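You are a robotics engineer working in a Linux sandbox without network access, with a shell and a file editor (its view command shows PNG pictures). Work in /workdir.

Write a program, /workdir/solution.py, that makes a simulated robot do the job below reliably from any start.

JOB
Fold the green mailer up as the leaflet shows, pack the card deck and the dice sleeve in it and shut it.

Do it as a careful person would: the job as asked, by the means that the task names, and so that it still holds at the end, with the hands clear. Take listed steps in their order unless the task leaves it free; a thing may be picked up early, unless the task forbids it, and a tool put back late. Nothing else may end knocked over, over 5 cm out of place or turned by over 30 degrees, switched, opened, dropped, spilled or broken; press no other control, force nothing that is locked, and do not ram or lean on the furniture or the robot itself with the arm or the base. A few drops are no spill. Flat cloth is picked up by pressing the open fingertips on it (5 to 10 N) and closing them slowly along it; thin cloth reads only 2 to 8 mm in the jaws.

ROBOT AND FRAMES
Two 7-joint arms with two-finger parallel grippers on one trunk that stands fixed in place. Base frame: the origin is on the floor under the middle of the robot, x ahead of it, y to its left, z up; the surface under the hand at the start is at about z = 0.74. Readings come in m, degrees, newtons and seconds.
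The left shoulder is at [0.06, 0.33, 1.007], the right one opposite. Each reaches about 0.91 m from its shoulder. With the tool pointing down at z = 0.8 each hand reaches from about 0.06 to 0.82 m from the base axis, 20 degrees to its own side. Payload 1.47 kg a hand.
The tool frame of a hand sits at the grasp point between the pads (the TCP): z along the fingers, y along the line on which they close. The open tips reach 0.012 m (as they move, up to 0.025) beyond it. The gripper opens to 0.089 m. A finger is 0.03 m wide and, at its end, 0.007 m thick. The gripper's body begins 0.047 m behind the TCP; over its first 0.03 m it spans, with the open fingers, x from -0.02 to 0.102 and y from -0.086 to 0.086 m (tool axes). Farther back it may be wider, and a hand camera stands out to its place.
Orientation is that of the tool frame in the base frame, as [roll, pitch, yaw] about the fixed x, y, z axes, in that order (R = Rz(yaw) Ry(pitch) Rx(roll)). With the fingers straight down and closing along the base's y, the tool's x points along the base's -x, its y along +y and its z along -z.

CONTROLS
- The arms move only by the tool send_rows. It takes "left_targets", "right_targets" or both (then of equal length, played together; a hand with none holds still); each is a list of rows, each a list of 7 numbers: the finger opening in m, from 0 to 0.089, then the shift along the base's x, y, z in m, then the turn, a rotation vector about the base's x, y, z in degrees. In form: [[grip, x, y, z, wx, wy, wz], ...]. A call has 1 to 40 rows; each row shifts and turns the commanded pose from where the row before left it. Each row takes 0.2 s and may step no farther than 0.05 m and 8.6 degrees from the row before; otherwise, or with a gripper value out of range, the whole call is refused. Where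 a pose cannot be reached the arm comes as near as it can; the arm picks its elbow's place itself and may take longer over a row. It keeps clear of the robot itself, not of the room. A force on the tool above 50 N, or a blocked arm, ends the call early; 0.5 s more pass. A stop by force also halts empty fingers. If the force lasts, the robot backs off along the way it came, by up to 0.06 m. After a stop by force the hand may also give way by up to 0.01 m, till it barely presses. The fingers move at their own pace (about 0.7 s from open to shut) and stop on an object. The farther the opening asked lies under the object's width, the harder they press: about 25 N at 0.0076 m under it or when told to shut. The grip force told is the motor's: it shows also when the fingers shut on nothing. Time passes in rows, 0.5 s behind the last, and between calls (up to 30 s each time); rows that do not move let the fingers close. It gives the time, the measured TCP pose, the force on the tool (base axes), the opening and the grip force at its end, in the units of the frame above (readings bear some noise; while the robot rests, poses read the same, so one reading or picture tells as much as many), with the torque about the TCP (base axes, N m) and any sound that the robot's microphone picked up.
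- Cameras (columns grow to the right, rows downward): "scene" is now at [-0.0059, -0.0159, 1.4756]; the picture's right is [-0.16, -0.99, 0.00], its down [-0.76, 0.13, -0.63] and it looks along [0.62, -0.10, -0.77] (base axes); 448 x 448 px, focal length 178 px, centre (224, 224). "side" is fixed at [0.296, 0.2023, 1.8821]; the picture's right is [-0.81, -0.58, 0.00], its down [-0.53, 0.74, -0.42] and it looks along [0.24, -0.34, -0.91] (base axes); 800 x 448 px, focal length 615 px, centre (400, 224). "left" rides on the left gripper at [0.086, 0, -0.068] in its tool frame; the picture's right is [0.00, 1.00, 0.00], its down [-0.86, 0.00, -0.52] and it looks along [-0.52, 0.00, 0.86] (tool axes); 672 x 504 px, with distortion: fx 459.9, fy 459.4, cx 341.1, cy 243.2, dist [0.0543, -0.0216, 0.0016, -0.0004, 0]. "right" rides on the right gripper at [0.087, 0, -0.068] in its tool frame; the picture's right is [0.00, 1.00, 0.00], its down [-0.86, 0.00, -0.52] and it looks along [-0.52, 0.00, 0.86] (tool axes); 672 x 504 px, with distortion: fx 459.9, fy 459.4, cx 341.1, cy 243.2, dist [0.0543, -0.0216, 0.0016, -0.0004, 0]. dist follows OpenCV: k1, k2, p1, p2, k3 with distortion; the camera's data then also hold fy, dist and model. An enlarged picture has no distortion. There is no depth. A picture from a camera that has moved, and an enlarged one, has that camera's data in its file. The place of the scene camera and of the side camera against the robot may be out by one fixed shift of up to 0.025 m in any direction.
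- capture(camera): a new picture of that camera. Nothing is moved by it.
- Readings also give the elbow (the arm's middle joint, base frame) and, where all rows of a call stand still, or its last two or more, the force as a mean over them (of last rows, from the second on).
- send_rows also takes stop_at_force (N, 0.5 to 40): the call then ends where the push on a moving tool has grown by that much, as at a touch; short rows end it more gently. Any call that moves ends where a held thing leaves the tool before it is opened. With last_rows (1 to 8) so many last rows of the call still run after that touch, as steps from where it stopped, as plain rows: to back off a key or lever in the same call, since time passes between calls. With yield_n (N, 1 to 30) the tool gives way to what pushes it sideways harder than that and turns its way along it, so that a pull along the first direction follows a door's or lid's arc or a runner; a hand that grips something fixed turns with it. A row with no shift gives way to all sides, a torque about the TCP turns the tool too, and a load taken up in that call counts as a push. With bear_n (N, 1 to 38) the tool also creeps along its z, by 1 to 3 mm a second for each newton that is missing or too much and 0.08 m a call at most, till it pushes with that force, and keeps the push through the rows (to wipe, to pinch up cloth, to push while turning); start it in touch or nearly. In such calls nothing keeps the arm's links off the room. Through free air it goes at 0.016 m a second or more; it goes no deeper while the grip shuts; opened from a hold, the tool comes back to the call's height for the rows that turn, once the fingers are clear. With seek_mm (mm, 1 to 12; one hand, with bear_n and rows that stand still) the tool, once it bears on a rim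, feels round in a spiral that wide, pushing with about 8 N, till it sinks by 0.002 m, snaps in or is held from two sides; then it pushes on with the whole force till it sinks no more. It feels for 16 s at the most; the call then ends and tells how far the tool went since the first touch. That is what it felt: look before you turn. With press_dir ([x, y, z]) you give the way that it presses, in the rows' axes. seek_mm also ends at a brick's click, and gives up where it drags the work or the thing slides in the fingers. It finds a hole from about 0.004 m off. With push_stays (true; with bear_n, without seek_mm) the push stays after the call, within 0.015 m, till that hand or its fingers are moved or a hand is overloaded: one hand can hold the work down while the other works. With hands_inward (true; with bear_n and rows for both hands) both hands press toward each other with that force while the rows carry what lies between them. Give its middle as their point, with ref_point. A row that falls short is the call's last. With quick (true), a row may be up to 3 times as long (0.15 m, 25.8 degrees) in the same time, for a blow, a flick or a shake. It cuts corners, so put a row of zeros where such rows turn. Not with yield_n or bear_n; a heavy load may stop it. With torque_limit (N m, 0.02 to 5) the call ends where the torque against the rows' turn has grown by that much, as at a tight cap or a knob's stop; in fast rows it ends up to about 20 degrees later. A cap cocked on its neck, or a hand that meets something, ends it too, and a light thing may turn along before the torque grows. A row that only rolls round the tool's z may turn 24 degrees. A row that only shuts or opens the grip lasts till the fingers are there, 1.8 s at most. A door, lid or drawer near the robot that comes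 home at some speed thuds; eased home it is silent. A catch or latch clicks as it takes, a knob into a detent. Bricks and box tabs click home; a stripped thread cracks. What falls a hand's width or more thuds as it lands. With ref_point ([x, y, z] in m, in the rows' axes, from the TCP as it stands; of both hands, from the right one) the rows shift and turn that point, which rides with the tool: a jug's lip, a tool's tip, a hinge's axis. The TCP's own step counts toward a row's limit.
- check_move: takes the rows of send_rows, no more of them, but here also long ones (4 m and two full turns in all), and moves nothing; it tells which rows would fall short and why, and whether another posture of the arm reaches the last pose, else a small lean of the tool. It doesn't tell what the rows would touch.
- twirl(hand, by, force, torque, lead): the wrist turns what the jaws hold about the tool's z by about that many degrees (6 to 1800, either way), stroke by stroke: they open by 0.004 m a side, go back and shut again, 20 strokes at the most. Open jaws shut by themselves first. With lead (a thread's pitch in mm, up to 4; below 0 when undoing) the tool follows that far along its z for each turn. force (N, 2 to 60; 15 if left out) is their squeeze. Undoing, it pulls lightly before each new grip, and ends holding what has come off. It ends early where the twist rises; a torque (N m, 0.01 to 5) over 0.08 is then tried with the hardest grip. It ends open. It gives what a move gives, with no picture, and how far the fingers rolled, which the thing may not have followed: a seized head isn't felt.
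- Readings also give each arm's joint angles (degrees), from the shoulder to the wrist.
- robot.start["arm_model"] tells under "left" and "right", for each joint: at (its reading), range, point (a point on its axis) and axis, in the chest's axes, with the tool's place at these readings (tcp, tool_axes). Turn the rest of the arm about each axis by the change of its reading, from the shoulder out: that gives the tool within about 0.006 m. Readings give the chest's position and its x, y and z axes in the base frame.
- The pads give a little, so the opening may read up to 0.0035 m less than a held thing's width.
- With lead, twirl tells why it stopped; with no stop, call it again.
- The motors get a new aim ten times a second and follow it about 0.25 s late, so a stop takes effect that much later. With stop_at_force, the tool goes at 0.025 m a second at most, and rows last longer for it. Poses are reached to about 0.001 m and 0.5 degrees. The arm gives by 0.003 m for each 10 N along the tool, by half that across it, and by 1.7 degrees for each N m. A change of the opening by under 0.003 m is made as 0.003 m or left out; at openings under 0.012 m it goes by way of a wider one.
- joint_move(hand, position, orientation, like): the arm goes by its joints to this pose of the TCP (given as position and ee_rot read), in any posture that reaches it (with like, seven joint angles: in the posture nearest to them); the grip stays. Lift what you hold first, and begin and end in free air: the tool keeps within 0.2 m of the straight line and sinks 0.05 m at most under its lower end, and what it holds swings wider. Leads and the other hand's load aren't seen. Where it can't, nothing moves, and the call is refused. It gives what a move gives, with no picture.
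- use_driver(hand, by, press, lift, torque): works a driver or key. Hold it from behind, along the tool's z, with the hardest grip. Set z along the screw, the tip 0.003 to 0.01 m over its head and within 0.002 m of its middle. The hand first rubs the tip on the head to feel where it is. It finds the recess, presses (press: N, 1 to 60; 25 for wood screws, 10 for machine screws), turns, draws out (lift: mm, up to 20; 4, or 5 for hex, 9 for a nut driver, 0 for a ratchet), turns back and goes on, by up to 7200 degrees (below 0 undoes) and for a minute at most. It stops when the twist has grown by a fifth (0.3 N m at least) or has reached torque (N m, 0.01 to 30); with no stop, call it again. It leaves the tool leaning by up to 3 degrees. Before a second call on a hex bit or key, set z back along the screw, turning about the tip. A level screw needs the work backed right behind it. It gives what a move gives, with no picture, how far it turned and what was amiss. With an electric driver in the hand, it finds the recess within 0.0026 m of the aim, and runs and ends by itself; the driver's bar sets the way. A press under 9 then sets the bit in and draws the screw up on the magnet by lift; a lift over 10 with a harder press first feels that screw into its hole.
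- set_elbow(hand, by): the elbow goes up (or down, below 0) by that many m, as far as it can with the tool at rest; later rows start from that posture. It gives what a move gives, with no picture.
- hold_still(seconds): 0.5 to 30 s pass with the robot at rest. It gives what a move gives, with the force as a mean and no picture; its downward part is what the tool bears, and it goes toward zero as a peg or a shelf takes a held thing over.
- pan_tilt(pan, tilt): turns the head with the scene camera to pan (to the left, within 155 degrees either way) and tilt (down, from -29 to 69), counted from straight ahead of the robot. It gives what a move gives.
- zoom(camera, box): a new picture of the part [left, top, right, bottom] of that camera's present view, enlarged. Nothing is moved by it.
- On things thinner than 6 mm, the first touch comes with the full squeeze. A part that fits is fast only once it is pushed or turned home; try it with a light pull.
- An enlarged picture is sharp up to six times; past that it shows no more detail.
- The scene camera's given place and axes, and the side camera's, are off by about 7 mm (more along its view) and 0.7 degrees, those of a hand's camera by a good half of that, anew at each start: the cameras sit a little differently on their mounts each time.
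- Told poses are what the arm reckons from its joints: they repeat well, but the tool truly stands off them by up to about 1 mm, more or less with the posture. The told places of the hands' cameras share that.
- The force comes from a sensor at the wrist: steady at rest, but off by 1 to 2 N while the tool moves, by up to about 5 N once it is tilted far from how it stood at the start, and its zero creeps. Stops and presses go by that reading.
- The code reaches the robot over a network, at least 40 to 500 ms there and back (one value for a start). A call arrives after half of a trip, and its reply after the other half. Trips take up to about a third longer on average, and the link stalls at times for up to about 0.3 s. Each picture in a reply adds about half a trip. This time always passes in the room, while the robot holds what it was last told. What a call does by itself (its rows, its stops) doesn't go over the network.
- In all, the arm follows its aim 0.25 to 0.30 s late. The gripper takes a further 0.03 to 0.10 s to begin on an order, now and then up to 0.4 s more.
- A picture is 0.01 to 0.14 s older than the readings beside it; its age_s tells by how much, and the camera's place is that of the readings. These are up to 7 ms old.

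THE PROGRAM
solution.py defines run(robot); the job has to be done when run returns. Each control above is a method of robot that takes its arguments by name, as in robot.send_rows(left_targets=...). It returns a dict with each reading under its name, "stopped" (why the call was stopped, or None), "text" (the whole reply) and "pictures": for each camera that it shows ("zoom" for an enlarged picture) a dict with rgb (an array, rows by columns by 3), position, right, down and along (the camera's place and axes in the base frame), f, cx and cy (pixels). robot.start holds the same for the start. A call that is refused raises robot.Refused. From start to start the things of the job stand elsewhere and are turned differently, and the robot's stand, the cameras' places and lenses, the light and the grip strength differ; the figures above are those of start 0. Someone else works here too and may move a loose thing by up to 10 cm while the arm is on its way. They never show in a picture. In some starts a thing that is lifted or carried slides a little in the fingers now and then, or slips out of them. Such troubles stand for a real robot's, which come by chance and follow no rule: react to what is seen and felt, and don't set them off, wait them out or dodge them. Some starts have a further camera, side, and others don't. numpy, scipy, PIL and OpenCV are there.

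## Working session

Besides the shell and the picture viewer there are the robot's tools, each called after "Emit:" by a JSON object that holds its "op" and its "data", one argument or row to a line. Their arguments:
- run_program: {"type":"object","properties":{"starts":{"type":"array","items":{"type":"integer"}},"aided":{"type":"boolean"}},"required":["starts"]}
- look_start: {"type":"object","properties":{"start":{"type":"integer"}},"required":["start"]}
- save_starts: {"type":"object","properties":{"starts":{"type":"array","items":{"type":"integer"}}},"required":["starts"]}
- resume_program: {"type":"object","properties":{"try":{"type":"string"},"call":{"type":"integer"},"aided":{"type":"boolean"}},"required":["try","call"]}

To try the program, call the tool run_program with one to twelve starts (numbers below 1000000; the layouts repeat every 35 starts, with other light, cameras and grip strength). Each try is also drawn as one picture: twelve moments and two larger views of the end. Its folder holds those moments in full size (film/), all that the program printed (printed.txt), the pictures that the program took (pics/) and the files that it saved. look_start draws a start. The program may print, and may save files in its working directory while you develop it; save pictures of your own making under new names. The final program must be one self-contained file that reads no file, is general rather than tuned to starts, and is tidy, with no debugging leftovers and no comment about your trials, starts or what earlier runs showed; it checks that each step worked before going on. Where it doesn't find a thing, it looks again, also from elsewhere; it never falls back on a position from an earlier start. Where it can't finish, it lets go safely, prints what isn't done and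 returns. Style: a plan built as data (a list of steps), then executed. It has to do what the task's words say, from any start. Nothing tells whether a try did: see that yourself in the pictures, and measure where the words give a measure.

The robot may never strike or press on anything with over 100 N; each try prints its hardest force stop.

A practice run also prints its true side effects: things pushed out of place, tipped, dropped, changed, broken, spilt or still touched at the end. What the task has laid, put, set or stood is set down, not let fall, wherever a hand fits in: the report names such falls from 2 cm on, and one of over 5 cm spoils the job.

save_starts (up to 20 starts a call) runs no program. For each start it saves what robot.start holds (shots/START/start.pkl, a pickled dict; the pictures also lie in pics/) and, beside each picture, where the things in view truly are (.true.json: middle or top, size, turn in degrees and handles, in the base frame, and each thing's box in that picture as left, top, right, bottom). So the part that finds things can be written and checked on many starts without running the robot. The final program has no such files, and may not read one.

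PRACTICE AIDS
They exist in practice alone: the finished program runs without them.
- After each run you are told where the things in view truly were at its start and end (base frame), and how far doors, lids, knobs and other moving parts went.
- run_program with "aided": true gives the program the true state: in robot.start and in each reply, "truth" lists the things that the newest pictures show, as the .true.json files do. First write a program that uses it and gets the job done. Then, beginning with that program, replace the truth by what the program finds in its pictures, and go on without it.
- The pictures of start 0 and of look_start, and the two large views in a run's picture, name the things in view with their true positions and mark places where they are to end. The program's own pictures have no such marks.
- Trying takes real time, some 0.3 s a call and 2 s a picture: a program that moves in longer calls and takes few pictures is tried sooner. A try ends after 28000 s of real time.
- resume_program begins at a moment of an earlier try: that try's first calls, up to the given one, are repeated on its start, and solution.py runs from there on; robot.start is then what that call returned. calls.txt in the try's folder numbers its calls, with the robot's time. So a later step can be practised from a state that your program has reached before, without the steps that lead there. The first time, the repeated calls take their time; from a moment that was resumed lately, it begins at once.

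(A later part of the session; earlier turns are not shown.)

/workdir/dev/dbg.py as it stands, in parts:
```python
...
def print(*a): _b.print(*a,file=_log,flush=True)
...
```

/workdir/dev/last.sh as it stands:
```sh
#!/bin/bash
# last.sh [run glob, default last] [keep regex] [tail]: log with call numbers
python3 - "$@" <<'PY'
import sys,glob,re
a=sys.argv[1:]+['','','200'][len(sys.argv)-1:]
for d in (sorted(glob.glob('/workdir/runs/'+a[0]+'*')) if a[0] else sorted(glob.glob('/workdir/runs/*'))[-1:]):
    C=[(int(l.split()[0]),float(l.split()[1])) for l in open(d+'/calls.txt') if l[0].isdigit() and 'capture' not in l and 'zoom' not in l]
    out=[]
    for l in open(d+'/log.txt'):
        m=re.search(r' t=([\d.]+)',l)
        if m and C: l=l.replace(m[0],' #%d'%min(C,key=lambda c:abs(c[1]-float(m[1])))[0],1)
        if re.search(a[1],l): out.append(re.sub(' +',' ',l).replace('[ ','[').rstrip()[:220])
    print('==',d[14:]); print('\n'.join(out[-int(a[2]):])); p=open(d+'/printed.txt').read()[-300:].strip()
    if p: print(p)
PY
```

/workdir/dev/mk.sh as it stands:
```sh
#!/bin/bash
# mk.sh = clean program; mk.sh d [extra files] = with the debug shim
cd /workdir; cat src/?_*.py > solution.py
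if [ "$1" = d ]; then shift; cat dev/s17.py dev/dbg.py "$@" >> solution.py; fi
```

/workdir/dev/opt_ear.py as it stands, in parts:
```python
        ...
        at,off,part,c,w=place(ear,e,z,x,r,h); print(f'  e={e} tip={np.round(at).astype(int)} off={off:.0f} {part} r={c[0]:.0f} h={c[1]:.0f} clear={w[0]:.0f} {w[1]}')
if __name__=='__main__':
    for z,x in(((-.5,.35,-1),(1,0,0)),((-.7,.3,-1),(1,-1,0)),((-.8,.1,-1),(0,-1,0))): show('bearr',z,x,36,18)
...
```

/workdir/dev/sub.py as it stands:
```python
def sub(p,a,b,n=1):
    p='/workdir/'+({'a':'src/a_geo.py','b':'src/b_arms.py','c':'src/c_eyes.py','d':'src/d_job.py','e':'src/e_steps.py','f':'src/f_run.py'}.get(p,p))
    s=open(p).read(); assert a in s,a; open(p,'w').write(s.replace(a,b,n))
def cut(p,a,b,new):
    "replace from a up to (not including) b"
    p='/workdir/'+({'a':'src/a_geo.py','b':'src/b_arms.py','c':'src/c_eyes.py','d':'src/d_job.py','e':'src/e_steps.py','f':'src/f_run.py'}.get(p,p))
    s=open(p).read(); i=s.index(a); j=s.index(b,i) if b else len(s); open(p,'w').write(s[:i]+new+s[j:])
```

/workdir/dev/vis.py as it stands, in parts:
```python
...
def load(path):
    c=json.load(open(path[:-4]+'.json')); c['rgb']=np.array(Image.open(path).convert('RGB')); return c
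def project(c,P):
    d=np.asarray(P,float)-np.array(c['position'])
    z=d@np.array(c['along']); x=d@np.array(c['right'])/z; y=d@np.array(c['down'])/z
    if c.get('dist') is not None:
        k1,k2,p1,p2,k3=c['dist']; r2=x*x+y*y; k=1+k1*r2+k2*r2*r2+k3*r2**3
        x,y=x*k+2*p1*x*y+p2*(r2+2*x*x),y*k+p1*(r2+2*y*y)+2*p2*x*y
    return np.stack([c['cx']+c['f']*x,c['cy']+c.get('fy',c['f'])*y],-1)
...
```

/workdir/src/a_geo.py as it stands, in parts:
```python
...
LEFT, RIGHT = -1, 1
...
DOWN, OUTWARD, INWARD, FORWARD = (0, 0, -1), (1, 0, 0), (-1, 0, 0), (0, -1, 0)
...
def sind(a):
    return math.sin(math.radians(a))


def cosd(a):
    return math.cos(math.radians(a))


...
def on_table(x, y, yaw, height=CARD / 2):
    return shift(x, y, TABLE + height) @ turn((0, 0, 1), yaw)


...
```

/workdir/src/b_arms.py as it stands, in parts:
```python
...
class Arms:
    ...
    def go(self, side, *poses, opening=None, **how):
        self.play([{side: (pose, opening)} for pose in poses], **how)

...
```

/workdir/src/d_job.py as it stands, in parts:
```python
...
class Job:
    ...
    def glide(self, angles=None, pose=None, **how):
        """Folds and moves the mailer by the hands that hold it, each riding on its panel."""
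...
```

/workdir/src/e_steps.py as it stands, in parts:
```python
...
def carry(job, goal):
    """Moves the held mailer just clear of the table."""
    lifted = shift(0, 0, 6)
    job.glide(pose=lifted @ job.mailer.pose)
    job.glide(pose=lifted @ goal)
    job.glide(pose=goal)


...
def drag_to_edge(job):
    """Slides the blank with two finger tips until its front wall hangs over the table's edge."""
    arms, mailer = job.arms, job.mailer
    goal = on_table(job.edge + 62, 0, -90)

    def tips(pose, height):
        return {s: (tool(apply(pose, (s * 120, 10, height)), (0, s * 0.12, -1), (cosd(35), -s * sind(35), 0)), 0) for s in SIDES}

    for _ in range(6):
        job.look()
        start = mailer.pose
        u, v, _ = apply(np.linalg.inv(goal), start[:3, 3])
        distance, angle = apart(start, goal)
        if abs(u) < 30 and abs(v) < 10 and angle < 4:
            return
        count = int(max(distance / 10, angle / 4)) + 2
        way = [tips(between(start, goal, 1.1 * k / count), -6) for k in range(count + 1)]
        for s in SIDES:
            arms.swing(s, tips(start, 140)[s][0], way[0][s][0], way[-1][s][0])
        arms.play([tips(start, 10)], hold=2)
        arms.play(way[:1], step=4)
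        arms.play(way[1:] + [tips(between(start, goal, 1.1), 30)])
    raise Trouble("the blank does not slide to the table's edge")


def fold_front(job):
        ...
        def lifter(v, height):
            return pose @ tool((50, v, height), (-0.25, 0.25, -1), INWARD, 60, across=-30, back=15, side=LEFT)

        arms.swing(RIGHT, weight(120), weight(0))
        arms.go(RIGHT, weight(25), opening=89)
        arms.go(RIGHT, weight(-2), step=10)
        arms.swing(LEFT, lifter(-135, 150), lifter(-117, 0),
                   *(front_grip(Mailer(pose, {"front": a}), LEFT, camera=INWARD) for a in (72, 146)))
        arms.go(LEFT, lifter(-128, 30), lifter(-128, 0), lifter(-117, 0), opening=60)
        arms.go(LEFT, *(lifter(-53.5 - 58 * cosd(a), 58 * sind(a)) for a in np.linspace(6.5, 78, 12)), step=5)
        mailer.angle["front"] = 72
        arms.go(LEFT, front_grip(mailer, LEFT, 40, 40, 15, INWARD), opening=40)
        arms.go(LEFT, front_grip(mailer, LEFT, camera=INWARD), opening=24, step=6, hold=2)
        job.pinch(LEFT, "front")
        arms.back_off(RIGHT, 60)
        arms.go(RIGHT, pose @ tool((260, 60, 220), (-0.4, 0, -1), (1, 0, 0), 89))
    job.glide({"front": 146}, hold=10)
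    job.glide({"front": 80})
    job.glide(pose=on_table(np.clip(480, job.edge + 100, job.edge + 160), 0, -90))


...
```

```bash
cd /workdir && dev/last.sh; ls runs/038_start2 runs/038_start2/film | head -70; grep -n "def s_back" -A32 dev/st.py
```

```text
== 038_start2
edge 405.0
 !! margin -2 [20, 70, 0, 23, 0, 87, -126] reachable_grip:711<pick<clear_away:743
swing:324<pick<clear_away:743 #11 |l e=0,-1,1 F=0,0,0 g=88.8 dbox=0,0,0,0
pick<clear_away:743 #12 |l e=0,1,0 F=0,0,0 g=88.8 dbox=0,0,0,0
 !! margin -2 [20, 70, 0, 23, 0, 87, -126] reachable_grip:711<pick<clear_away:743
pick<clear_away:743 #14 |l e=0,1,0 F=0,0,0 g=88.8 dbox=0,0,0,0
pick<clear_away:743 #15 |l e=1,0,1 F=0,0,0 g=88.8 dbox=0,0,0,0
pick<clear_away:743 #16 |l e=1,0,0 F=0,0,0 g=88.8 dbox=0,0,0,0
pick<clear_away:743 #17 |l e=1,0,0 F=0,0,0 g=88.8 dbox=0,0,0,0
pinch:352<pick<clear_away:743 #18 |l e=0,0,0 F=0,0,0 g=59.2 dbox=0,0,0,0
clear_away:747 #19 |l e=0,0,0 F=0,0,-1 g=59.2 dbox=0,0,0,0
set_down<clear_away:748 #20 |l e=1,0,1 F=0,0,2 g=59.2 dbox=0,0,0,0
set_down<clear_away:748 #21 |l e=0,0,0 F=0,0,0 g=67.2 dbox=0,0,0,0
set_down<clear_away:748 #22 |l e=0,0,0 F=0,0,0 g=67.2 dbox=0,0,0,0
 look drag_to_edge:496 [598. -132.] -119.0
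swing<drag_to_edge:505 #31 |l e=1,0,1 F=0,0,0 g=88.8 dbox=0,0,0,0
swing<drag_to_edge:505 #33 |r e=0,0,0 F=0,0,0 g=88.8 dbox=0,0,0,0
drag_to_edge:506 #34 |l e=0,0,0 F=0,0,0 g=0.0 |r e=0,0,0 F=0,0,0 g=0.0 dbox=0,0,0,0
drag_to_edge:507 #35 |l e=1,0,8 F=-2,2,9 g=0.0 |r e=2,0,9 F=-6,-1,17 g=0.0 dbox=1,0,0,0
drag_to_edge:508 #36 |l e=0,0,0 F=0,0,0 g=0.0 |r e=-1,0,0 F=0,0,0 g=0.0 dbox=-132,140,0,24
 look drag_to_edge:496 [466. 8.] -95.0
swing<drag_to_edge:505 #46 |l e=0,-1,1 F=0,0,0 g=88.8 dbox=0,0,0,0
swing<drag_to_edge:505 #48 |r e=0,0,0 F=0,0,0 g=88.8 dbox=0,0,0,0
drag_to_edge:506 #49 |l e=0,0,0 F=0,0,0 g=0.0 |r e=-1,1,0 F=0,0,0 g=0.0 dbox=0,0,0,0
drag_to_edge:507 #50 |l e=1,0,8 F=-4,3,15 g=0.0 |r e=1,1,9 F=-6,-2,18 g=0.0 dbox=1,0,0,0
drag_to_edge:508 #51 |l e=0,0,0 F=0,0,0 g=0.0 |r e=0,0,0 F=0,0,0 g=0.0 dbox=2,-10,0,4
 look drag_to_edge:496 [468. -2.] -91.0
 look drag_to_edge<fold_front:518 [468. -2.] -91.0
swing<fold_front:527 #79 |r e=0,0,0 F=0,0,0 g=88.8 dbox=0,0,0,0
fold_front:528 #80 |r e=0,0,0 F=0,0,0 g=88.8 dbox=0,0,0,0
fold_front:529 #81 |r e=1,1,7 F=-4,-2,14 g=89.2 dbox=1,1,0,0
swing<fold_front:530 #83 |l e=0,0,0 F=0,0,0 g=88.8 dbox=1,1,0,0
fold_front:532 #84 |l e=0,0,1 F=-2,0,5 g=61.2 dbox=1,1,0,0 fr=-6
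fold_front:533 #85 |l e=0,0,0 F=-2,0,0 g=60.1 dbox=10,0,0,-2 fr=68
fold_front:535 #86 |l e=0,0,0 F=0,1,-1 g=40.0 dbox=10,0,0,-2 fr=57
fold_front:536 #87 |l e=0,0,0 F=-1,1,0 g=24.4 dbox=10,0,0,-2 fr=50
pinch<fold_front:537 #88 |l e=3,-2,4 F=3,0,5 g=2.3 dbox=6,1,0,0 fr=70
fold_front:538 #89 |r e=-1,0,0 F=0,0,0 g=88.8 dbox=5,1,0,0 fr=70
fold_front:539 #90 |r e=0,0,0 F=0,0,0 g=88.8 dbox=5,2,0,0 fr=70
glide<fold_front:540 #91 |l e=2,-1,3 F=2,-2,6 g=2.0 dbox=-2,2,0,0 fr=146 feL=-10 feR=-10
glide<fold_front:541 #92 |l e=0,0,2 F=-2,0,7 g=2.0 dbox=-2,3,13,0 fr=98
glide<fold_front:542 #93 |l e=-9,-1,1 F=-18,0,15 g=13.3 dbox=-41,1,25,-1 fr=141 feL=-3 feR=-3
 look fold_back:549 [464. 1.] -91.0 feR=-4 fr=141 feL=-4
swing<fold_back:560 #98 |r e=0,1,0 F=0,0,0 g=88.8 dbox=2,0,23,0 fr=140 feL=-3 feR=-3
glide<fold_back:561 #99 |l e=1,0,1 F=1,0,4 g=2.0 dbox=44,3,-7,1 fr=80 rL=5
fold_back:562 #100 |r e=0,1,0 F=0,0,2 g=60.1 dbox=43,4,-9,1 rR=8 fr=80 iR=10 oR=-25 rL=4
fold_back:563 #101 |r e=1,1,0 F=0,-1,2 g=60.5 dbox=43,8,-16,3 oR=-8 fr=77 rR=4 ba=3
fold_back:565 #102 |r e=1,1,0 F=0,0,0 g=24.4 dbox=43,6,-14,2 fr=77 oR=-9
pinch<fold_back:566 #103 |r e=1,1,0 F=0,0,0 g=0.0 dbox=43,6,-14,2 fr=77 oR=-9
ide]} hand shut to {width:.1f} mm and missed its hold")
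    ~~~~~~~^^^^^^^^^^^^^^^^^^^^^^^^^^^^^^^^^^^^^^^^^^^^^^^^^^^^^^^^^^^^^^^^^^^^^^^^^^^^^^^^^^^^^^^^^^^
  File "solution.py", line 27, in require
    raise Trouble(otherwise)
<run_path>.Trouble: the right hand shut to 0.0 mm and missed its hold
runs/038_start2:
calls.txt
film
film.png
log.txt
pics
printed.txt
solution.py
view001.pkl
view002.pkl
view003.pkl
view004.pkl
view005.pkl
view006.pkl
view007.pkl
view008.pkl
view009.pkl
view010.pkl
view011.pkl
view012.pkl
view013.pkl
view014.pkl
view015.pkl
view016.pkl
view017.pkl
view018.pkl
view019.pkl
view020.pkl

runs/038_start2/film:
00_0s.png
01_9s.png
02_18s.png
03_38s.png
04_54s.png
05_73s.png
06_87s.png
07_105s.png
08_126s.png
09_159s.png
10_190s.png
11_233s.png
57:def s_back(b):
58-    m=b.m; P=m.pose
59-    glide(b,{L:'front'},{'pose':lambda t:rolled(m,P,1,10*t)},n=4,tag='roll')
60-    be=25; d=np.array([-cosd(be),-sind(be),0])
61-    m.a['bearr']=30; E=m.T('bearr')@tool((102,78,0),d,(0,1,0)); m.a['bearr']=0
62-    low=apply(E,[(x,y,tipz(60)) for x in(-15.5,15.5) for y in(-36.5,36.5)])[:,2].min()-742
63-    S=lambda k,h: shift(*(P[:3,0]*k+[0,0,h-low]))@E
64-    b.jm(R,S(60,130)); b.go(R,S(45,0),g=60,tag='near'); b.go(R,S(-12,0),step=10,tag='on')
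65-    m.a['bearr']=30; b.go(R,E,g=24,step=8,hold=2,tag='on2'); b.go(R,g=0,hold=2,tag='pinch2')
66-    glide(b,{L:'front',R:'bearr'},{'back':20,'bearr':35,'pose':lambda t:rolled(m,P,1,10*(1-t))},tag='down')
67-    b.go(L,g=30,hold=3); back_off(b,L,70); b.go(L,P@mt(-1,(240,-60,130),(-0.25,0,-1),(1,0,0)),tag='lfree')
68-    glide(b,{R:'bearr'},{'back':80,'bearr':0},tag='bk80')
69-    glide(b,{R:'bearr'},{'back':110,'bearr':-15},tag='bk110')
70-    glide(b,{R:'bearr'},{'back':146,'bearr':-35},tag='bover',hold=10); glide(b,{R:'bearr'},{'back':79,'bearr':0},tag='bback')
71-    b.go(R,g=30,hold=3); back_off(b,R,70,tag='rfree'); b.truth()
72-def park(b,s): b.jm(HAND[s],tool((450,-330*s,1030),dn,(1,-s,0)))
73-def take_wall(b,s,to=86):
74-    m=b.m; h=HAND[s]
75-    b.go(h,wall_grip(m,s,0,120),g=40); b.go(h,wall_grip(m,s),step=15,hold=1); b.go(h,g=0,hold=2,tag='take')
76-    glide(b,{h:'front'},{'front':to},n=2)
77-def drop_wall(b,s):
78-    h=HAND[s]; b.go(h,g=25,hold=2); back_off(b,h,70)
79-def s_ears(b,s):
80-    m=b.m; P=m.pose; h=HAND[s]
81-    for ear,sg,z,x,way in(('bear',1,(-.7,.3,-1),(1,-1.2,0),[(175,70,90),(160,88,26),(126,84,22),(128,53,21),(117,31,21),(101,20,22),(82,18,22),(67,24,22),(57,33,22)]),
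82-                          ('fear',-1,(-.3,0,-1),(1,0,0),[(126,90,110),(126,85,24),(125,73,24),(128,53,24),(122,34,24),(104,20,25),(85,16,25),(67,23,25),(57,33,25)])):
83-        W=[P@mt(s,(u,sg*v,w),z,x) for u,v,w in way]; n=ear+SIDE[s]
84-        if sg>0: b.jm(h,shift(0,0,60)@W[0])
85-        b.go(h,*W[:3],g=0,tag=n); m.a[n]=180
86-        b.go(h,*W[3:6],step=8,tag='mid'); b.go(h,*W[6:],step=8,hold=8,tag='end')
87-        b.go(h,P@mt(s,(62,sg*14,24),z,x),P@mt(s,(62,sg*8,100),z,x),tag='out'); m.a[n]=85
88-THINGS={'deck':('card deck',-1,59,19,90),'dice':('dice sleeve',1,26,22,0)}
89-def over(p,az,z,g): return tool((p[0],p[1],740+z),dn,(cosd(az),sind(az),0),g)
```

View /workdir/runs/038_start2/film.png

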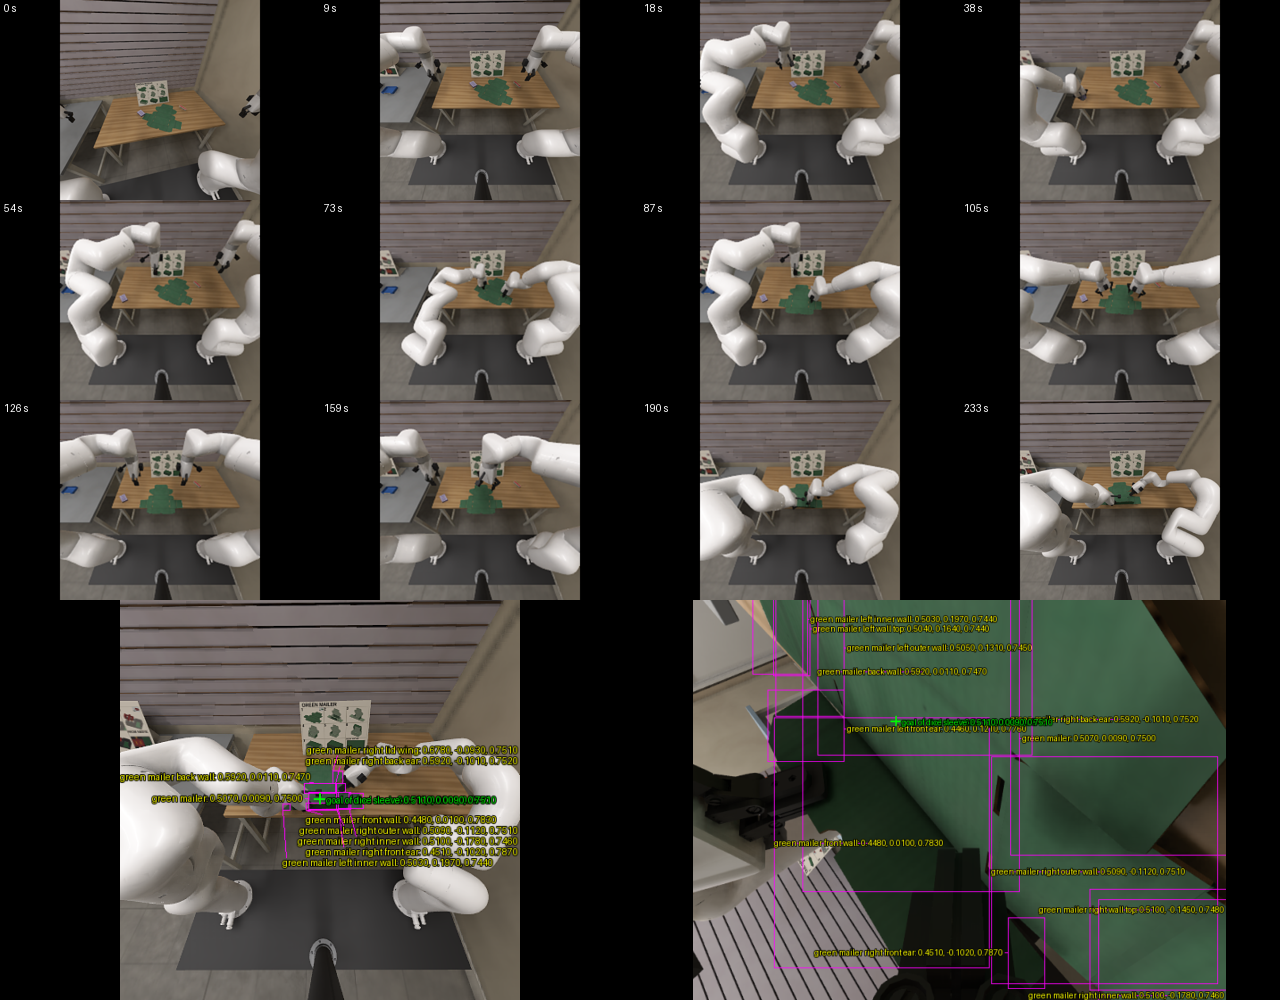

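```bash
cd /workdir && sed -n 25,56p dev/st.py; cat dev/vis.py dev/sheet.py; python3 - <<'E'
import pickle,glob
for f in sorted(glob.glob('runs/038_start2/view*.pkl')):
    d=pickle.load(open(f,'rb')); print(f[-7:-4],d['cam'],d['where'],[round(x,3) for x in d['pic']['position']])
print(d['pic'].keys())
E
```

```text
    w=np.quantile(np.clip(I[...,0]-I[...,2],0,None),.6,axis=0); EDGE=float(X[0,np.argmax(w>0.65*np.median(w[-30:]))])+5; print('edge',EDGE)
def s_drag(b):
    m=b.m; G=flat(EDGE+62,0,-90)
    def tips(P,z):
        return {HAND[s]:(tool(apply(P,(s*120,10,z)),(0,s*.12,-1),(cosd(-35*s),sind(-35*s),0)),0) for s in(-1,1)}
    for h,(T,g) in tips(m.pose,140).items(): b.jm(h,T)
    for k in range(4):
        P=m.pose; D=np.linalg.inv(G)@P; ang=abs(math.degrees(math.atan2(D[1,0],D[0,0])))
        if abs(D[1,3])<10 and abs(D[0,3])<30 and ang<4: break
        b.path(lambda t:tips(P,10),1,hold=2); b.path(lambda t:tips(P,-6),1,step=4)
        n=int(max(ang/4,np.linalg.norm(D[:2,3])/10))+2
        b.path(lambda t:tips(between(P,G,t*1.1),-6),n,tag='drag'); b.path(lambda t:tips(between(P,G,1.1),30),1); b.truth()
        if b.hook: m.pose=G
    b.go(L,G@mt(-1,(200,-50,140),(-0.25,0,-1),(1,0,0))); b.go(R,G@tool((100,30,100),(-0.25,0,-1),(1,0,0)),g=89)
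def wall_grip(m,s,g=0,r=34,off=0): return m.T('front')@mt(s,(48,-53.5-r,off),(-0.25,1,0),(1,0,0),g)
def s_front(b):
    m=b.m; P=m.pose
    H=lambda z: P@tool((62,30,z),(-0.25,0,-1),(1,0,0),89)
    b.go(R,H(30),g=89); b.go(R,H(-2),step=10,tag='hold')
    g=60
    Q=lambda v,h: P@mt(-1,(50,v,h),(-0.25,0.25,-1),(1,0,0),g,y=g/2,back=15)
    b.jm(L,Q(-135,150))
    b.go(L,Q(-128,30),Q(-128,0),Q(-117,0),g=g,tag='pre')
    def f(k):
        a=78*k; m.a['front']=max(0,a-6); return {L:(Q(-53.5-58*cosd(a),58*sind(a)),g)}
    b.path(f,12,step=5,tag='lift'); b.truth()
    b.go(L,wall_grip(m,-1,40,40,15),g=40); b.go(L,wall_grip(m,-1),g=24,step=6,hold=2); b.go(L,g=0,hold=2,tag='pinch')
    back_off(b,R,60); b.go(R,P@tool((260,60,220),(-0.4,0,-1),(0,1,0)),tag='away')
    glide(b,{L:'front'},{'front':146},tag='over',hold=10); glide(b,{L:'front'},{'front':80},tag='back')
    glide(b,{L:'front'},{'pose':work_pose()},n=8,tag='carry')
def rolled(m,P,s,a):
    m.a['outer'+SIDE[-s]]=a*1.37; return P@turn((0,1,0),-a*s,(-136*s,0,0))
import numpy as np, json, cv2
from PIL import Image
def load(path):
    c=json.load(open(path[:-4]+'.json')); c['rgb']=np.array(Image.open(path).convert('RGB')); return c
def project(c,P):
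    d=np.asarray(P,float)-np.array(c['position'])
    z=d@np.array(c['along']); x=d@np.array(c['right'])/z; y=d@np.array(c['down'])/z
    if c.get('dist') is not None:
        k1,k2,p1,p2,k3=c['dist']; r2=x*x+y*y; k=1+k1*r2+k2*r2*r2+k3*r2**3
        x,y=x*k+2*p1*x*y+p2*(r2+2*x*x),y*k+p1*(r2+2*y*y)+2*p2*x*y
    return np.stack([c['cx']+c['f']*x,c['cy']+c.get('fy',c['f'])*y],-1)
def rect(c,o,u,v,ur,vr,res):
    U,V=np.meshgrid(np.arange(ur[0],ur[1],res),np.arange(vr[1],vr[0],-res))
    P=np.array(o)+U[...,None]*np.array(u)+V[...,None]*np.array(v)
    q=project(c,P).astype(np.float32)
    return cv2.remap(c['rgb'],q[...,0]-0.5,q[...,1]-0.5,cv2.INTER_CUBIC)
def ray(c,px):
    px=np.atleast_2d(np.array(px,float)); K=np.array([[c['f'],0,c['cx']],[0,c.get('fy',c['f']),c['cy']],[0,0,1]])
    n=cv2.undistortPoints(px[:,None],K,np.array(c.get('dist') or [0]*5,float))[:,0]
    return n[:,:1]*np.array(c['right'])+n[:,1:]*np.array(c['down'])+np.array(c['along'])
def onz(c,px,z):
    d=ray(c,px); p=np.array(c['position']); return p+d*((z-p[2])/d[:,2:])
"contact sheet of the last run's own pictures: sheet.py [glob] [cols] [cell]"
import sys,glob,cv2,numpy as np
d=sorted(glob.glob('/workdir/runs/*'))[-1]; pat=sys.argv[1] if len(sys.argv)>1 else '*zoom'; C=int(sys.argv[2]) if len(sys.argv)>2 else 3; S=int(sys.argv[3]) if len(sys.argv)>3 else 420
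fs=sorted(f for p in pat.split(',') for f in glob.glob(f'{d}/pics/{p}.png')); ims=[]
for f in fs:
    i=cv2.imread(f); k=S/max(i.shape[:2]); i=cv2.resize(i,None,fx=k,fy=k,interpolation=cv2.INTER_AREA); i=(255*(i/255)**.7).astype(np.uint8); cv2.putText(i,f.split('/')[-1][:-4],(4,14),0,.5,(0,255,255)); ims.append(i)
H=max(i.shape[0] for i in ims); ims=[np.pad(i,((0,H-i.shape[0]),(0,S-i.shape[1]),(0,0))) for i in ims]; C=min(C,len(ims)); ims+=[ims[0]*0]*(-len(ims)%C)
cv2.imwrite('/tmp/s.png',np.vstack([np.hstack(ims[i:i+C]) for i in range(0,len(ims),C)])); print(len(fs))
001 scene survey<survey:1004 [np.float64(-0.011), np.float64(0.0), np.float64(1.468)]
002 scene _find<clear_away:740 [np.float64(-0.011), np.float64(0.0), np.float64(1.468)]
003 scene _find:1000<pick<clear_away:743 [np.float64(-0.011), np.float64(0.0), np.float64(1.468)]
004 left _find:1000<pick<clear_away:743 [np.float64(0.65), np.float64(0.029), np.float64(0.928)]
005 scene _find<clear_away:740 [np.float64(-0.011), np.float64(0.0), np.float64(1.468)]
006 left views:397<_look<drag_to_edge:496 [np.float64(0.575), np.float64(0.128), np.float64(1.138)]
007 right views:397<_look<drag_to_edge:496 [np.float64(0.598), np.float64(-0.38), np.float64(1.138)]
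008 left views:397<_look<drag_to_edge:496 [np.float64(0.575), np.float64(0.128), np.float64(1.138)]
009 right views:397<_look<drag_to_edge:496 [np.float64(0.598), np.float64(-0.378), np.float64(1.138)]
010 left views:397<_look<drag_to_edge:496 [np.float64(0.466), np.float64(0.255), np.float64(1.138)]
011 right views:397<_look<drag_to_edge:496 [np.float64(0.465), np.float64(-0.238), np.float64(1.138)]
012 left calibrate:420 [np.float64(0.669), np.float64(0.109), np.float64(1.137)]
013 left calibrate:420 [np.float64(0.488), np.float64(0.256), np.float64(1.138)]
014 left calibrate:420 [np.float64(0.342), np.float64(-0.017), np.float64(1.137)]
015 right calibrate:420 [np.float64(0.669), np.float64(-0.112), np.float64(1.138)]
016 right calibrate:420 [np.float64(0.487), np.float64(-0.259), np.float64(1.138)]
017 right calibrate:420 [np.float64(0.342), np.float64(0.014), np.float64(1.138)]
018 left views:397<_look<drag_to_edge<fold_front:518 [np.float64(0.468), np.float64(0.245), np.float64(1.137)]
019 right views:397<_look<drag_to_edge<fold_front:518 [np.float64(0.468), np.float64(-0.248), np.float64(1.139)]
020 right views:397<_look<fold_back:549 [np.float64(0.505), np.float64(-0.247), np.float64(1.138)]
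dict_keys(['position', 'right', 'down', 'along', 'f', 'cx', 'cy', 'fy', 'dist', 'model', 'age_s'])
```

```bash
cd /workdir && cat > dev/vw.py <<'E'
"vw.py run n1,n2.. [cols] [cell]: contact sheet of saved views"
import sys,glob,pickle,cv2,numpy as np
def load(run,n):
    d=pickle.load(open(glob.glob(f'/workdir/runs/{run}*')[0]+f'/view{n:03d}.pkl','rb')); d['pic']['rgb']=cv2.imdecode(d['jpg'],1); return d
def sheet(ims,C=3,S=448,out='/tmp/s.png'):
    ims=[cv2.resize(i,None,fx=S/i.shape[1],fy=S/i.shape[1],interpolation=cv2.INTER_AREA) for i in ims]
    H=max(i.shape[0] for i in ims); ims=[np.pad(i,((0,H-i.shape[0]),(0,S-i.shape[1]),(0,0))) for i in ims]; C=min(C,len(ims)); ims+=[ims[0]*0]*(-len(ims)%C)
    cv2.imwrite(out,np.vstack([np.hstack(ims[i:i+C]) for i in range(0,len(ims),C)])[...,::-1])
if __name__=='__main__':
    ims=[]
    for n in sys.argv[2].split(','):
        i=load(sys.argv[1],int(n))['pic']['rgb']; i=(255*(i/255)**.8).astype(np.uint8); cv2.putText(i,n,(4,24),0,.9,(255,255,0),2); ims.append(i)
    sheet(ims,*map(int,sys.argv[3:]))
E
python3 dev/vw.py 038 4,6,7,12,13,14,18,19,20
PYTHONPATH=dev python3 - <<'E'
import vw,vis,numpy as np
for n in (12,13,14,15,16,17,18,19):
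    c=vw.load('038',n)['pic']
    X,Y=np.meshgrid(np.arange(350,470,1.),np.r_[np.arange(-260,-160,5.),np.arange(160,260,5.)])
    q=vis.project(c,np.dstack([X,Y,X*0+740])/1000); ok=((q>5)&(q<[665,498])).all(-1).all(1)
    import cv2
    I=cv2.remap(c['rgb'],q[...,0].astype('f4')-.5,q[...,1].astype('f4')-.5,1).astype(float)[ok]
    if len(I): w=np.median(I[...,0]-I[...,2],0); print(n,len(I),X[0,np.argmax(np.diff(w))]+.5)
E
```

```text
Traceback (most recent call last):
  File "<stdin>", line 1, in <module>
  File "/workdir/dev/vw.py", line 2, in <module>
    import sys,glob,pickle,cv2,numpy as np
ModuleNotFoundError: No module named 'cv2'
```

View /tmp/s.png

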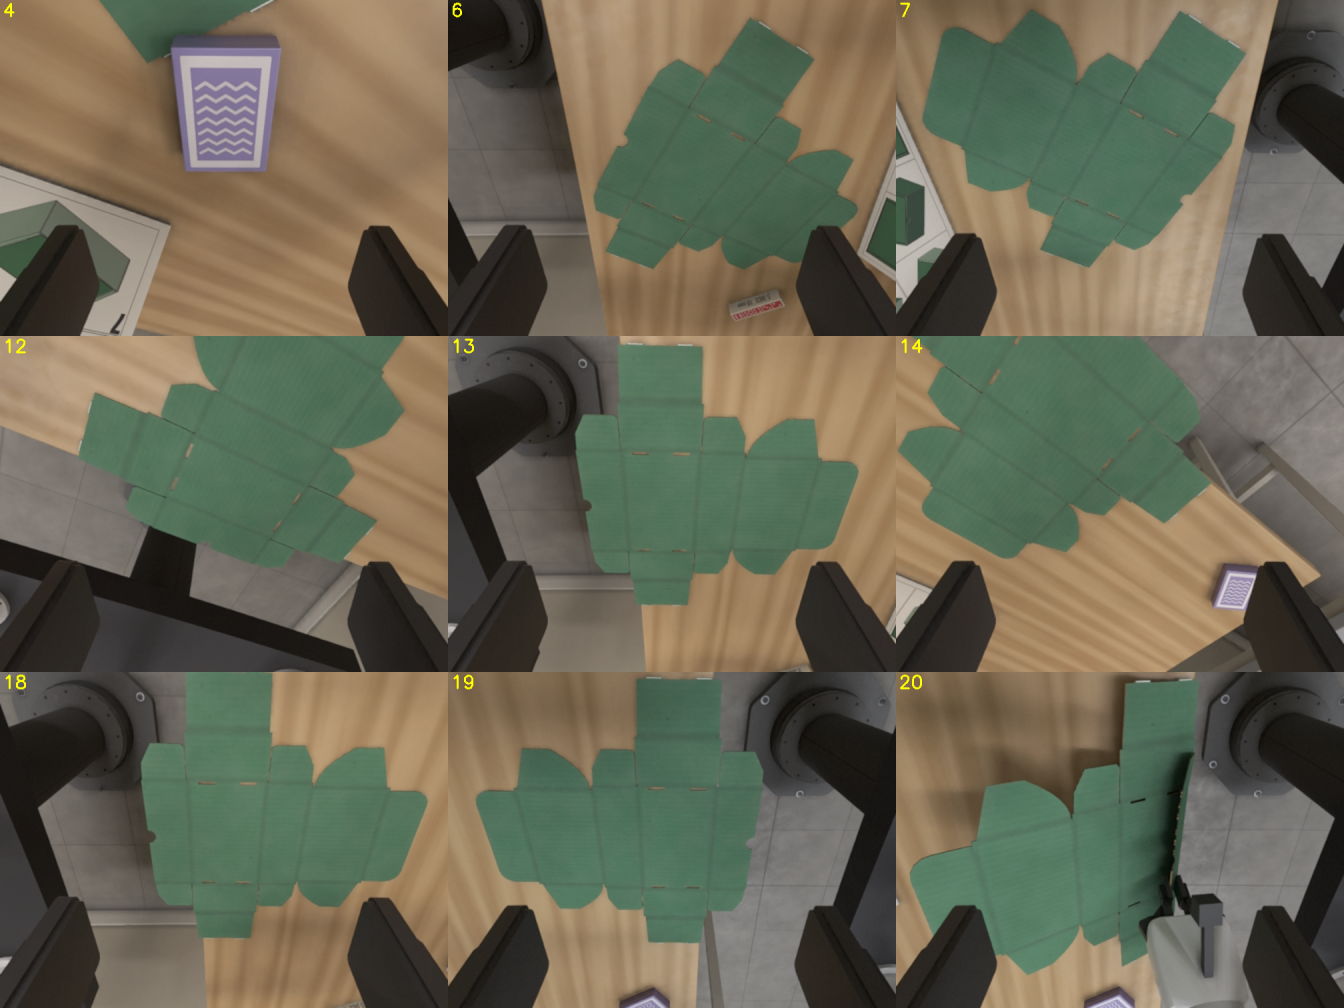

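```bash
cd /workdir && echo $PYTHONPATH && cat > dev/py <<'E'
#!/bin/bash
PYTHONPATH=/workdir/dev:/workdir:$PYTHONPATH exec python3 "$@"
E
chmod +x dev/py; dev/py - <<'E'
import vw,vis,numpy as np,cv2
for n in (6,7,12,13,14,15,16,17,18,19):
    c=vw.load('038',n)['pic']
    X,Y=np.meshgrid(np.arange(350,470,1.),np.r_[np.arange(-360,-225,5.),np.arange(225,360,5.)])
    q=vis.project(c,np.dstack([X,Y,X*0+740])/1000); ok=((q>5)&(q<[665,498])).all(-1).all(1)
    I=cv2.remap(c['rgb'],q[...,0].astype('f4')-.5,q[...,1].astype('f4')-.5,1).astype(float)[ok]
    if len(I): w=np.median(I[...,0]-I[...,2],0); print(n,len(I),X[0,np.argmax(np.diff(w))]+.5)
E
```

```text
6 27 422.5
7 39 420.5
12 45 426.5
13 28 422.5
14 27 419.5
15 42 418.5
16 27 421.5
17 27 422.5
18 27 422.5
19 27 422.5
```

```bash
cd /workdir && sed -i 's/\])+5; print(.edge/])+22; print('"'"'edge/' dev/dbg.py && dev/py - <<'E'
from sub import *
sub('e','job.edge + 62','job.edge + 76')
sub('e','''(-0.25, 0.25, -1), INWARD, 60, across=-30, back=15, side=LEFT)''','''(-0.25, 0.28, -1), INWARD, 80, across=-40, back=14, side=LEFT)''')
sub('e','''lifter(-117, 0), opening=60)
        arms.go(LEFT, *(lifter(-53.5 - 58 * cosd(a), 58 * sind(a)) for a in np.linspace(6.5, 78, 12)), step=5)''','''lifter(-117, 0), opening=80)
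        arc = zip(np.linspace(58, 61, 12), np.linspace(6.5, 78, 12))
        arms.go(LEFT, *(lifter(-53.5 - radius * cosd(a), radius * sind(a)) for radius, a in arc), step=5)''')
sub('e','''    job.glide(pose=on_table(np.clip(480, job.edge + 100, job.edge + 160), 0, -90))''','''    carry(job, on_table(np.clip(480, job.edge + 100, job.edge + 160), 0, -90))''')
E
sed -i 's/EDGE+62/EDGE+76/' dev/dry.py; dev/mk.sh d; for e in 275 422; do echo $e; PAN=1 python3 dev/dry.py $e $((e+170)),-100,-119 $((e+250)),200,124 $((e+250)),-400,-151 | grep -E "fold_front|drag|fold_back|IK|lim"; done
```

```text
275
  !! margin -90 [80, -46, -15, 142, -22, 65, -18] swing<fold_front:530
fold_back:564 r:cam/wR=2
pack:770 l:J7lim=4
422
  !! margin 5 [75, -27, -30, 129, -18, 55, -39] swing<fold_front:530
fold_back:564 r:cam/wR=2
pack:770 l:J7lim=4
```

Emit:
{"op": "run_program", "data": {
  "starts": [2],
  "aided": true
}}

```text
start 2: the program crashed; ended at 481 s after 211 calls; force stops 0; side effects: mo box left front ear is still touched; mo box left back ear is still touched; mo box right side is still touched; mo box right inner is still touched; picture: runs/039_start2/film.png
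truly, at the start (base frame, m): green mailer middle [0.598, -0.132, 0.741], turned -119.0 degrees; card deck middle [0.743, 0.091, 0.751], turned 124.0 degrees; green mailer inside top [0.601, -0.134, 0.742], turned -119.0 degrees; dice sleeve middle [0.735, -0.438, 0.751], turned -151.0 degrees
truly, at the end (base frame, m): green mailer middle [0.514, -0.082, 0.741], turned -70.0 degrees; card deck middle [0.552, 0.4, 0.749], turned 124.0 degrees; green mailer inside top [0.518, -0.081, 0.742], turned -70.0 degrees; dice sleeve middle [0.735, -0.438, 0.751], turned -151.0 degrees; green mailer right wall top middle [0.542, -0.159, 0.804], turned to 53.7 degrees (shut 90.0, open 0.0); green mailer right outer wall middle [0.544, -0.165, 0.772], turned to 96.7 degrees (shut 90.0, open 0.0); green mailer right inner wall middle [0.531, -0.13, 0.797], turned to 45.2 degrees (shut 90.0, open 0.0); green mailer left front ear middle [0.447, -0.005, 0.774], turned to 72.8 degrees (shut 90.0, open 0.0); green mailer right back ear middle [0.584, -0.143, 0.777], turned to 109.2 degrees (shut 90.0, open 0.0); green mailer right front ear middle [0.503, -0.167, 0.774], turned to 121.7 degrees (shut 90.0, open 0.0); green mailer left outer wall middle [0.473, 0.032, 0.741], turned to 0.6 degrees (shut 90.0, open 0.0); green mailer left back ear middle [0.524, 0.023, 0.777], turned to 70.8 degrees (shut 90.0, open 0.0); green mailer left wall top middle [0.462, 0.064, 0.742], turned to 1.1 degrees (shut 90.0, open 0.0); green mailer left inner wall middle [0.451, 0.094, 0.743], turned to 1.1 degrees (shut 90.0, open 0.0); green mailer front wall middle [0.458, -0.103, 0.771], turned to 78.5 degrees (shut 90.0, open 0.0); green mailer back wall middle [0.577, -0.06, 0.769],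 turned to 65.8 degrees (shut 90.0, open 0.0)
truly, parts that move: green mailer right inner wall turns from 90 (shut) to 0 (open) degrees: 0 at the start, 0 to 45.3 on the way, 45.2 at the end; green mailer right wall top turns from 90 (shut) to 0 (open) degrees: 0 at the start, 0 to 67.4 on the way, 53.7 at the end; green mailer right outer wall turns from 90 (shut) to 0 (open) degrees: -0 at the start, -0 to 114.3 on the way, 96.7 at the end; green mailer right back ear turns from 90 (shut) to 0 (open) degrees: 0 at the start, -34.6 to 157.2 on the way, 109.2 at the end; green mailer right front ear turns from 90 (shut) to 0 (open) degrees: -0 at the start, -9.2 to 172 on the way, 121.7 at the end; green mailer right lid wing turns from 90 (shut) to 0 (open) degrees: 0 at the start, 0 to 0.3 on the way, 0.3 at the end; green mailer back wall turns from 90 (shut) to 0 (open) degrees: 0 at the start, -1.1 to 145.2 on the way, 65.8 at the end; green mailer front wall turns from 90 (shut) to 0 (open) degrees: -0 at the start, -0 to 145.6 on the way, 78.5 at the end
Traceback (most recent call last):
  File "solution.py", line 930, in run
    action(job, *arguments)
    ~~~~~~^^^^^^^^^^^^^^^^^
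  File "solution.py", line 654, in roll_side
    sweep((88, height, 0), step=2, hold=1)
    ~~~~~^^^^^^^^^^^^^^^^^^^^^^^^^^^^^^^^^
  File "solution.py", line 634, in sweep
    arms.trace(side, *(mark(*point) for point in way), **how)
    ~~~~~~~~~~^^^^^^^^^^^^^^^^^^^^^^^^^^^^^^^^^^^^^^^^^^^^^^^
  File "solution.py", line 293, in trace
    self.play([{side: mark} for mark in marks], **how)
    ~~~~~~~~~^^^^^^^^^^^^^^^^^^^^^^^^^^^^^^^^^^^^^^^^^
  File "solution.py", line 961, in _play
    try: _play0(self,frames,**k)
         ~~~~~~^^^^^^^^^^^^^^^^^
  File "solution.py", line 284, in play
    require(touch or not self.reply["stopped"], self.reply["stopped"])
    ~~~~~~~^^^^^^^^^^^^^^^^^^^^^^^^^^^^^^^^^^^^^^^^^^^^^^^^^^^^^^^^^^^
  File "solution.py", line 27, in require
    raise Trouble(otherwise)
<run_path>.Trouble: stopped in row 9 (right hand): the held thing left the tool; the commanded pose is now the measured one
```

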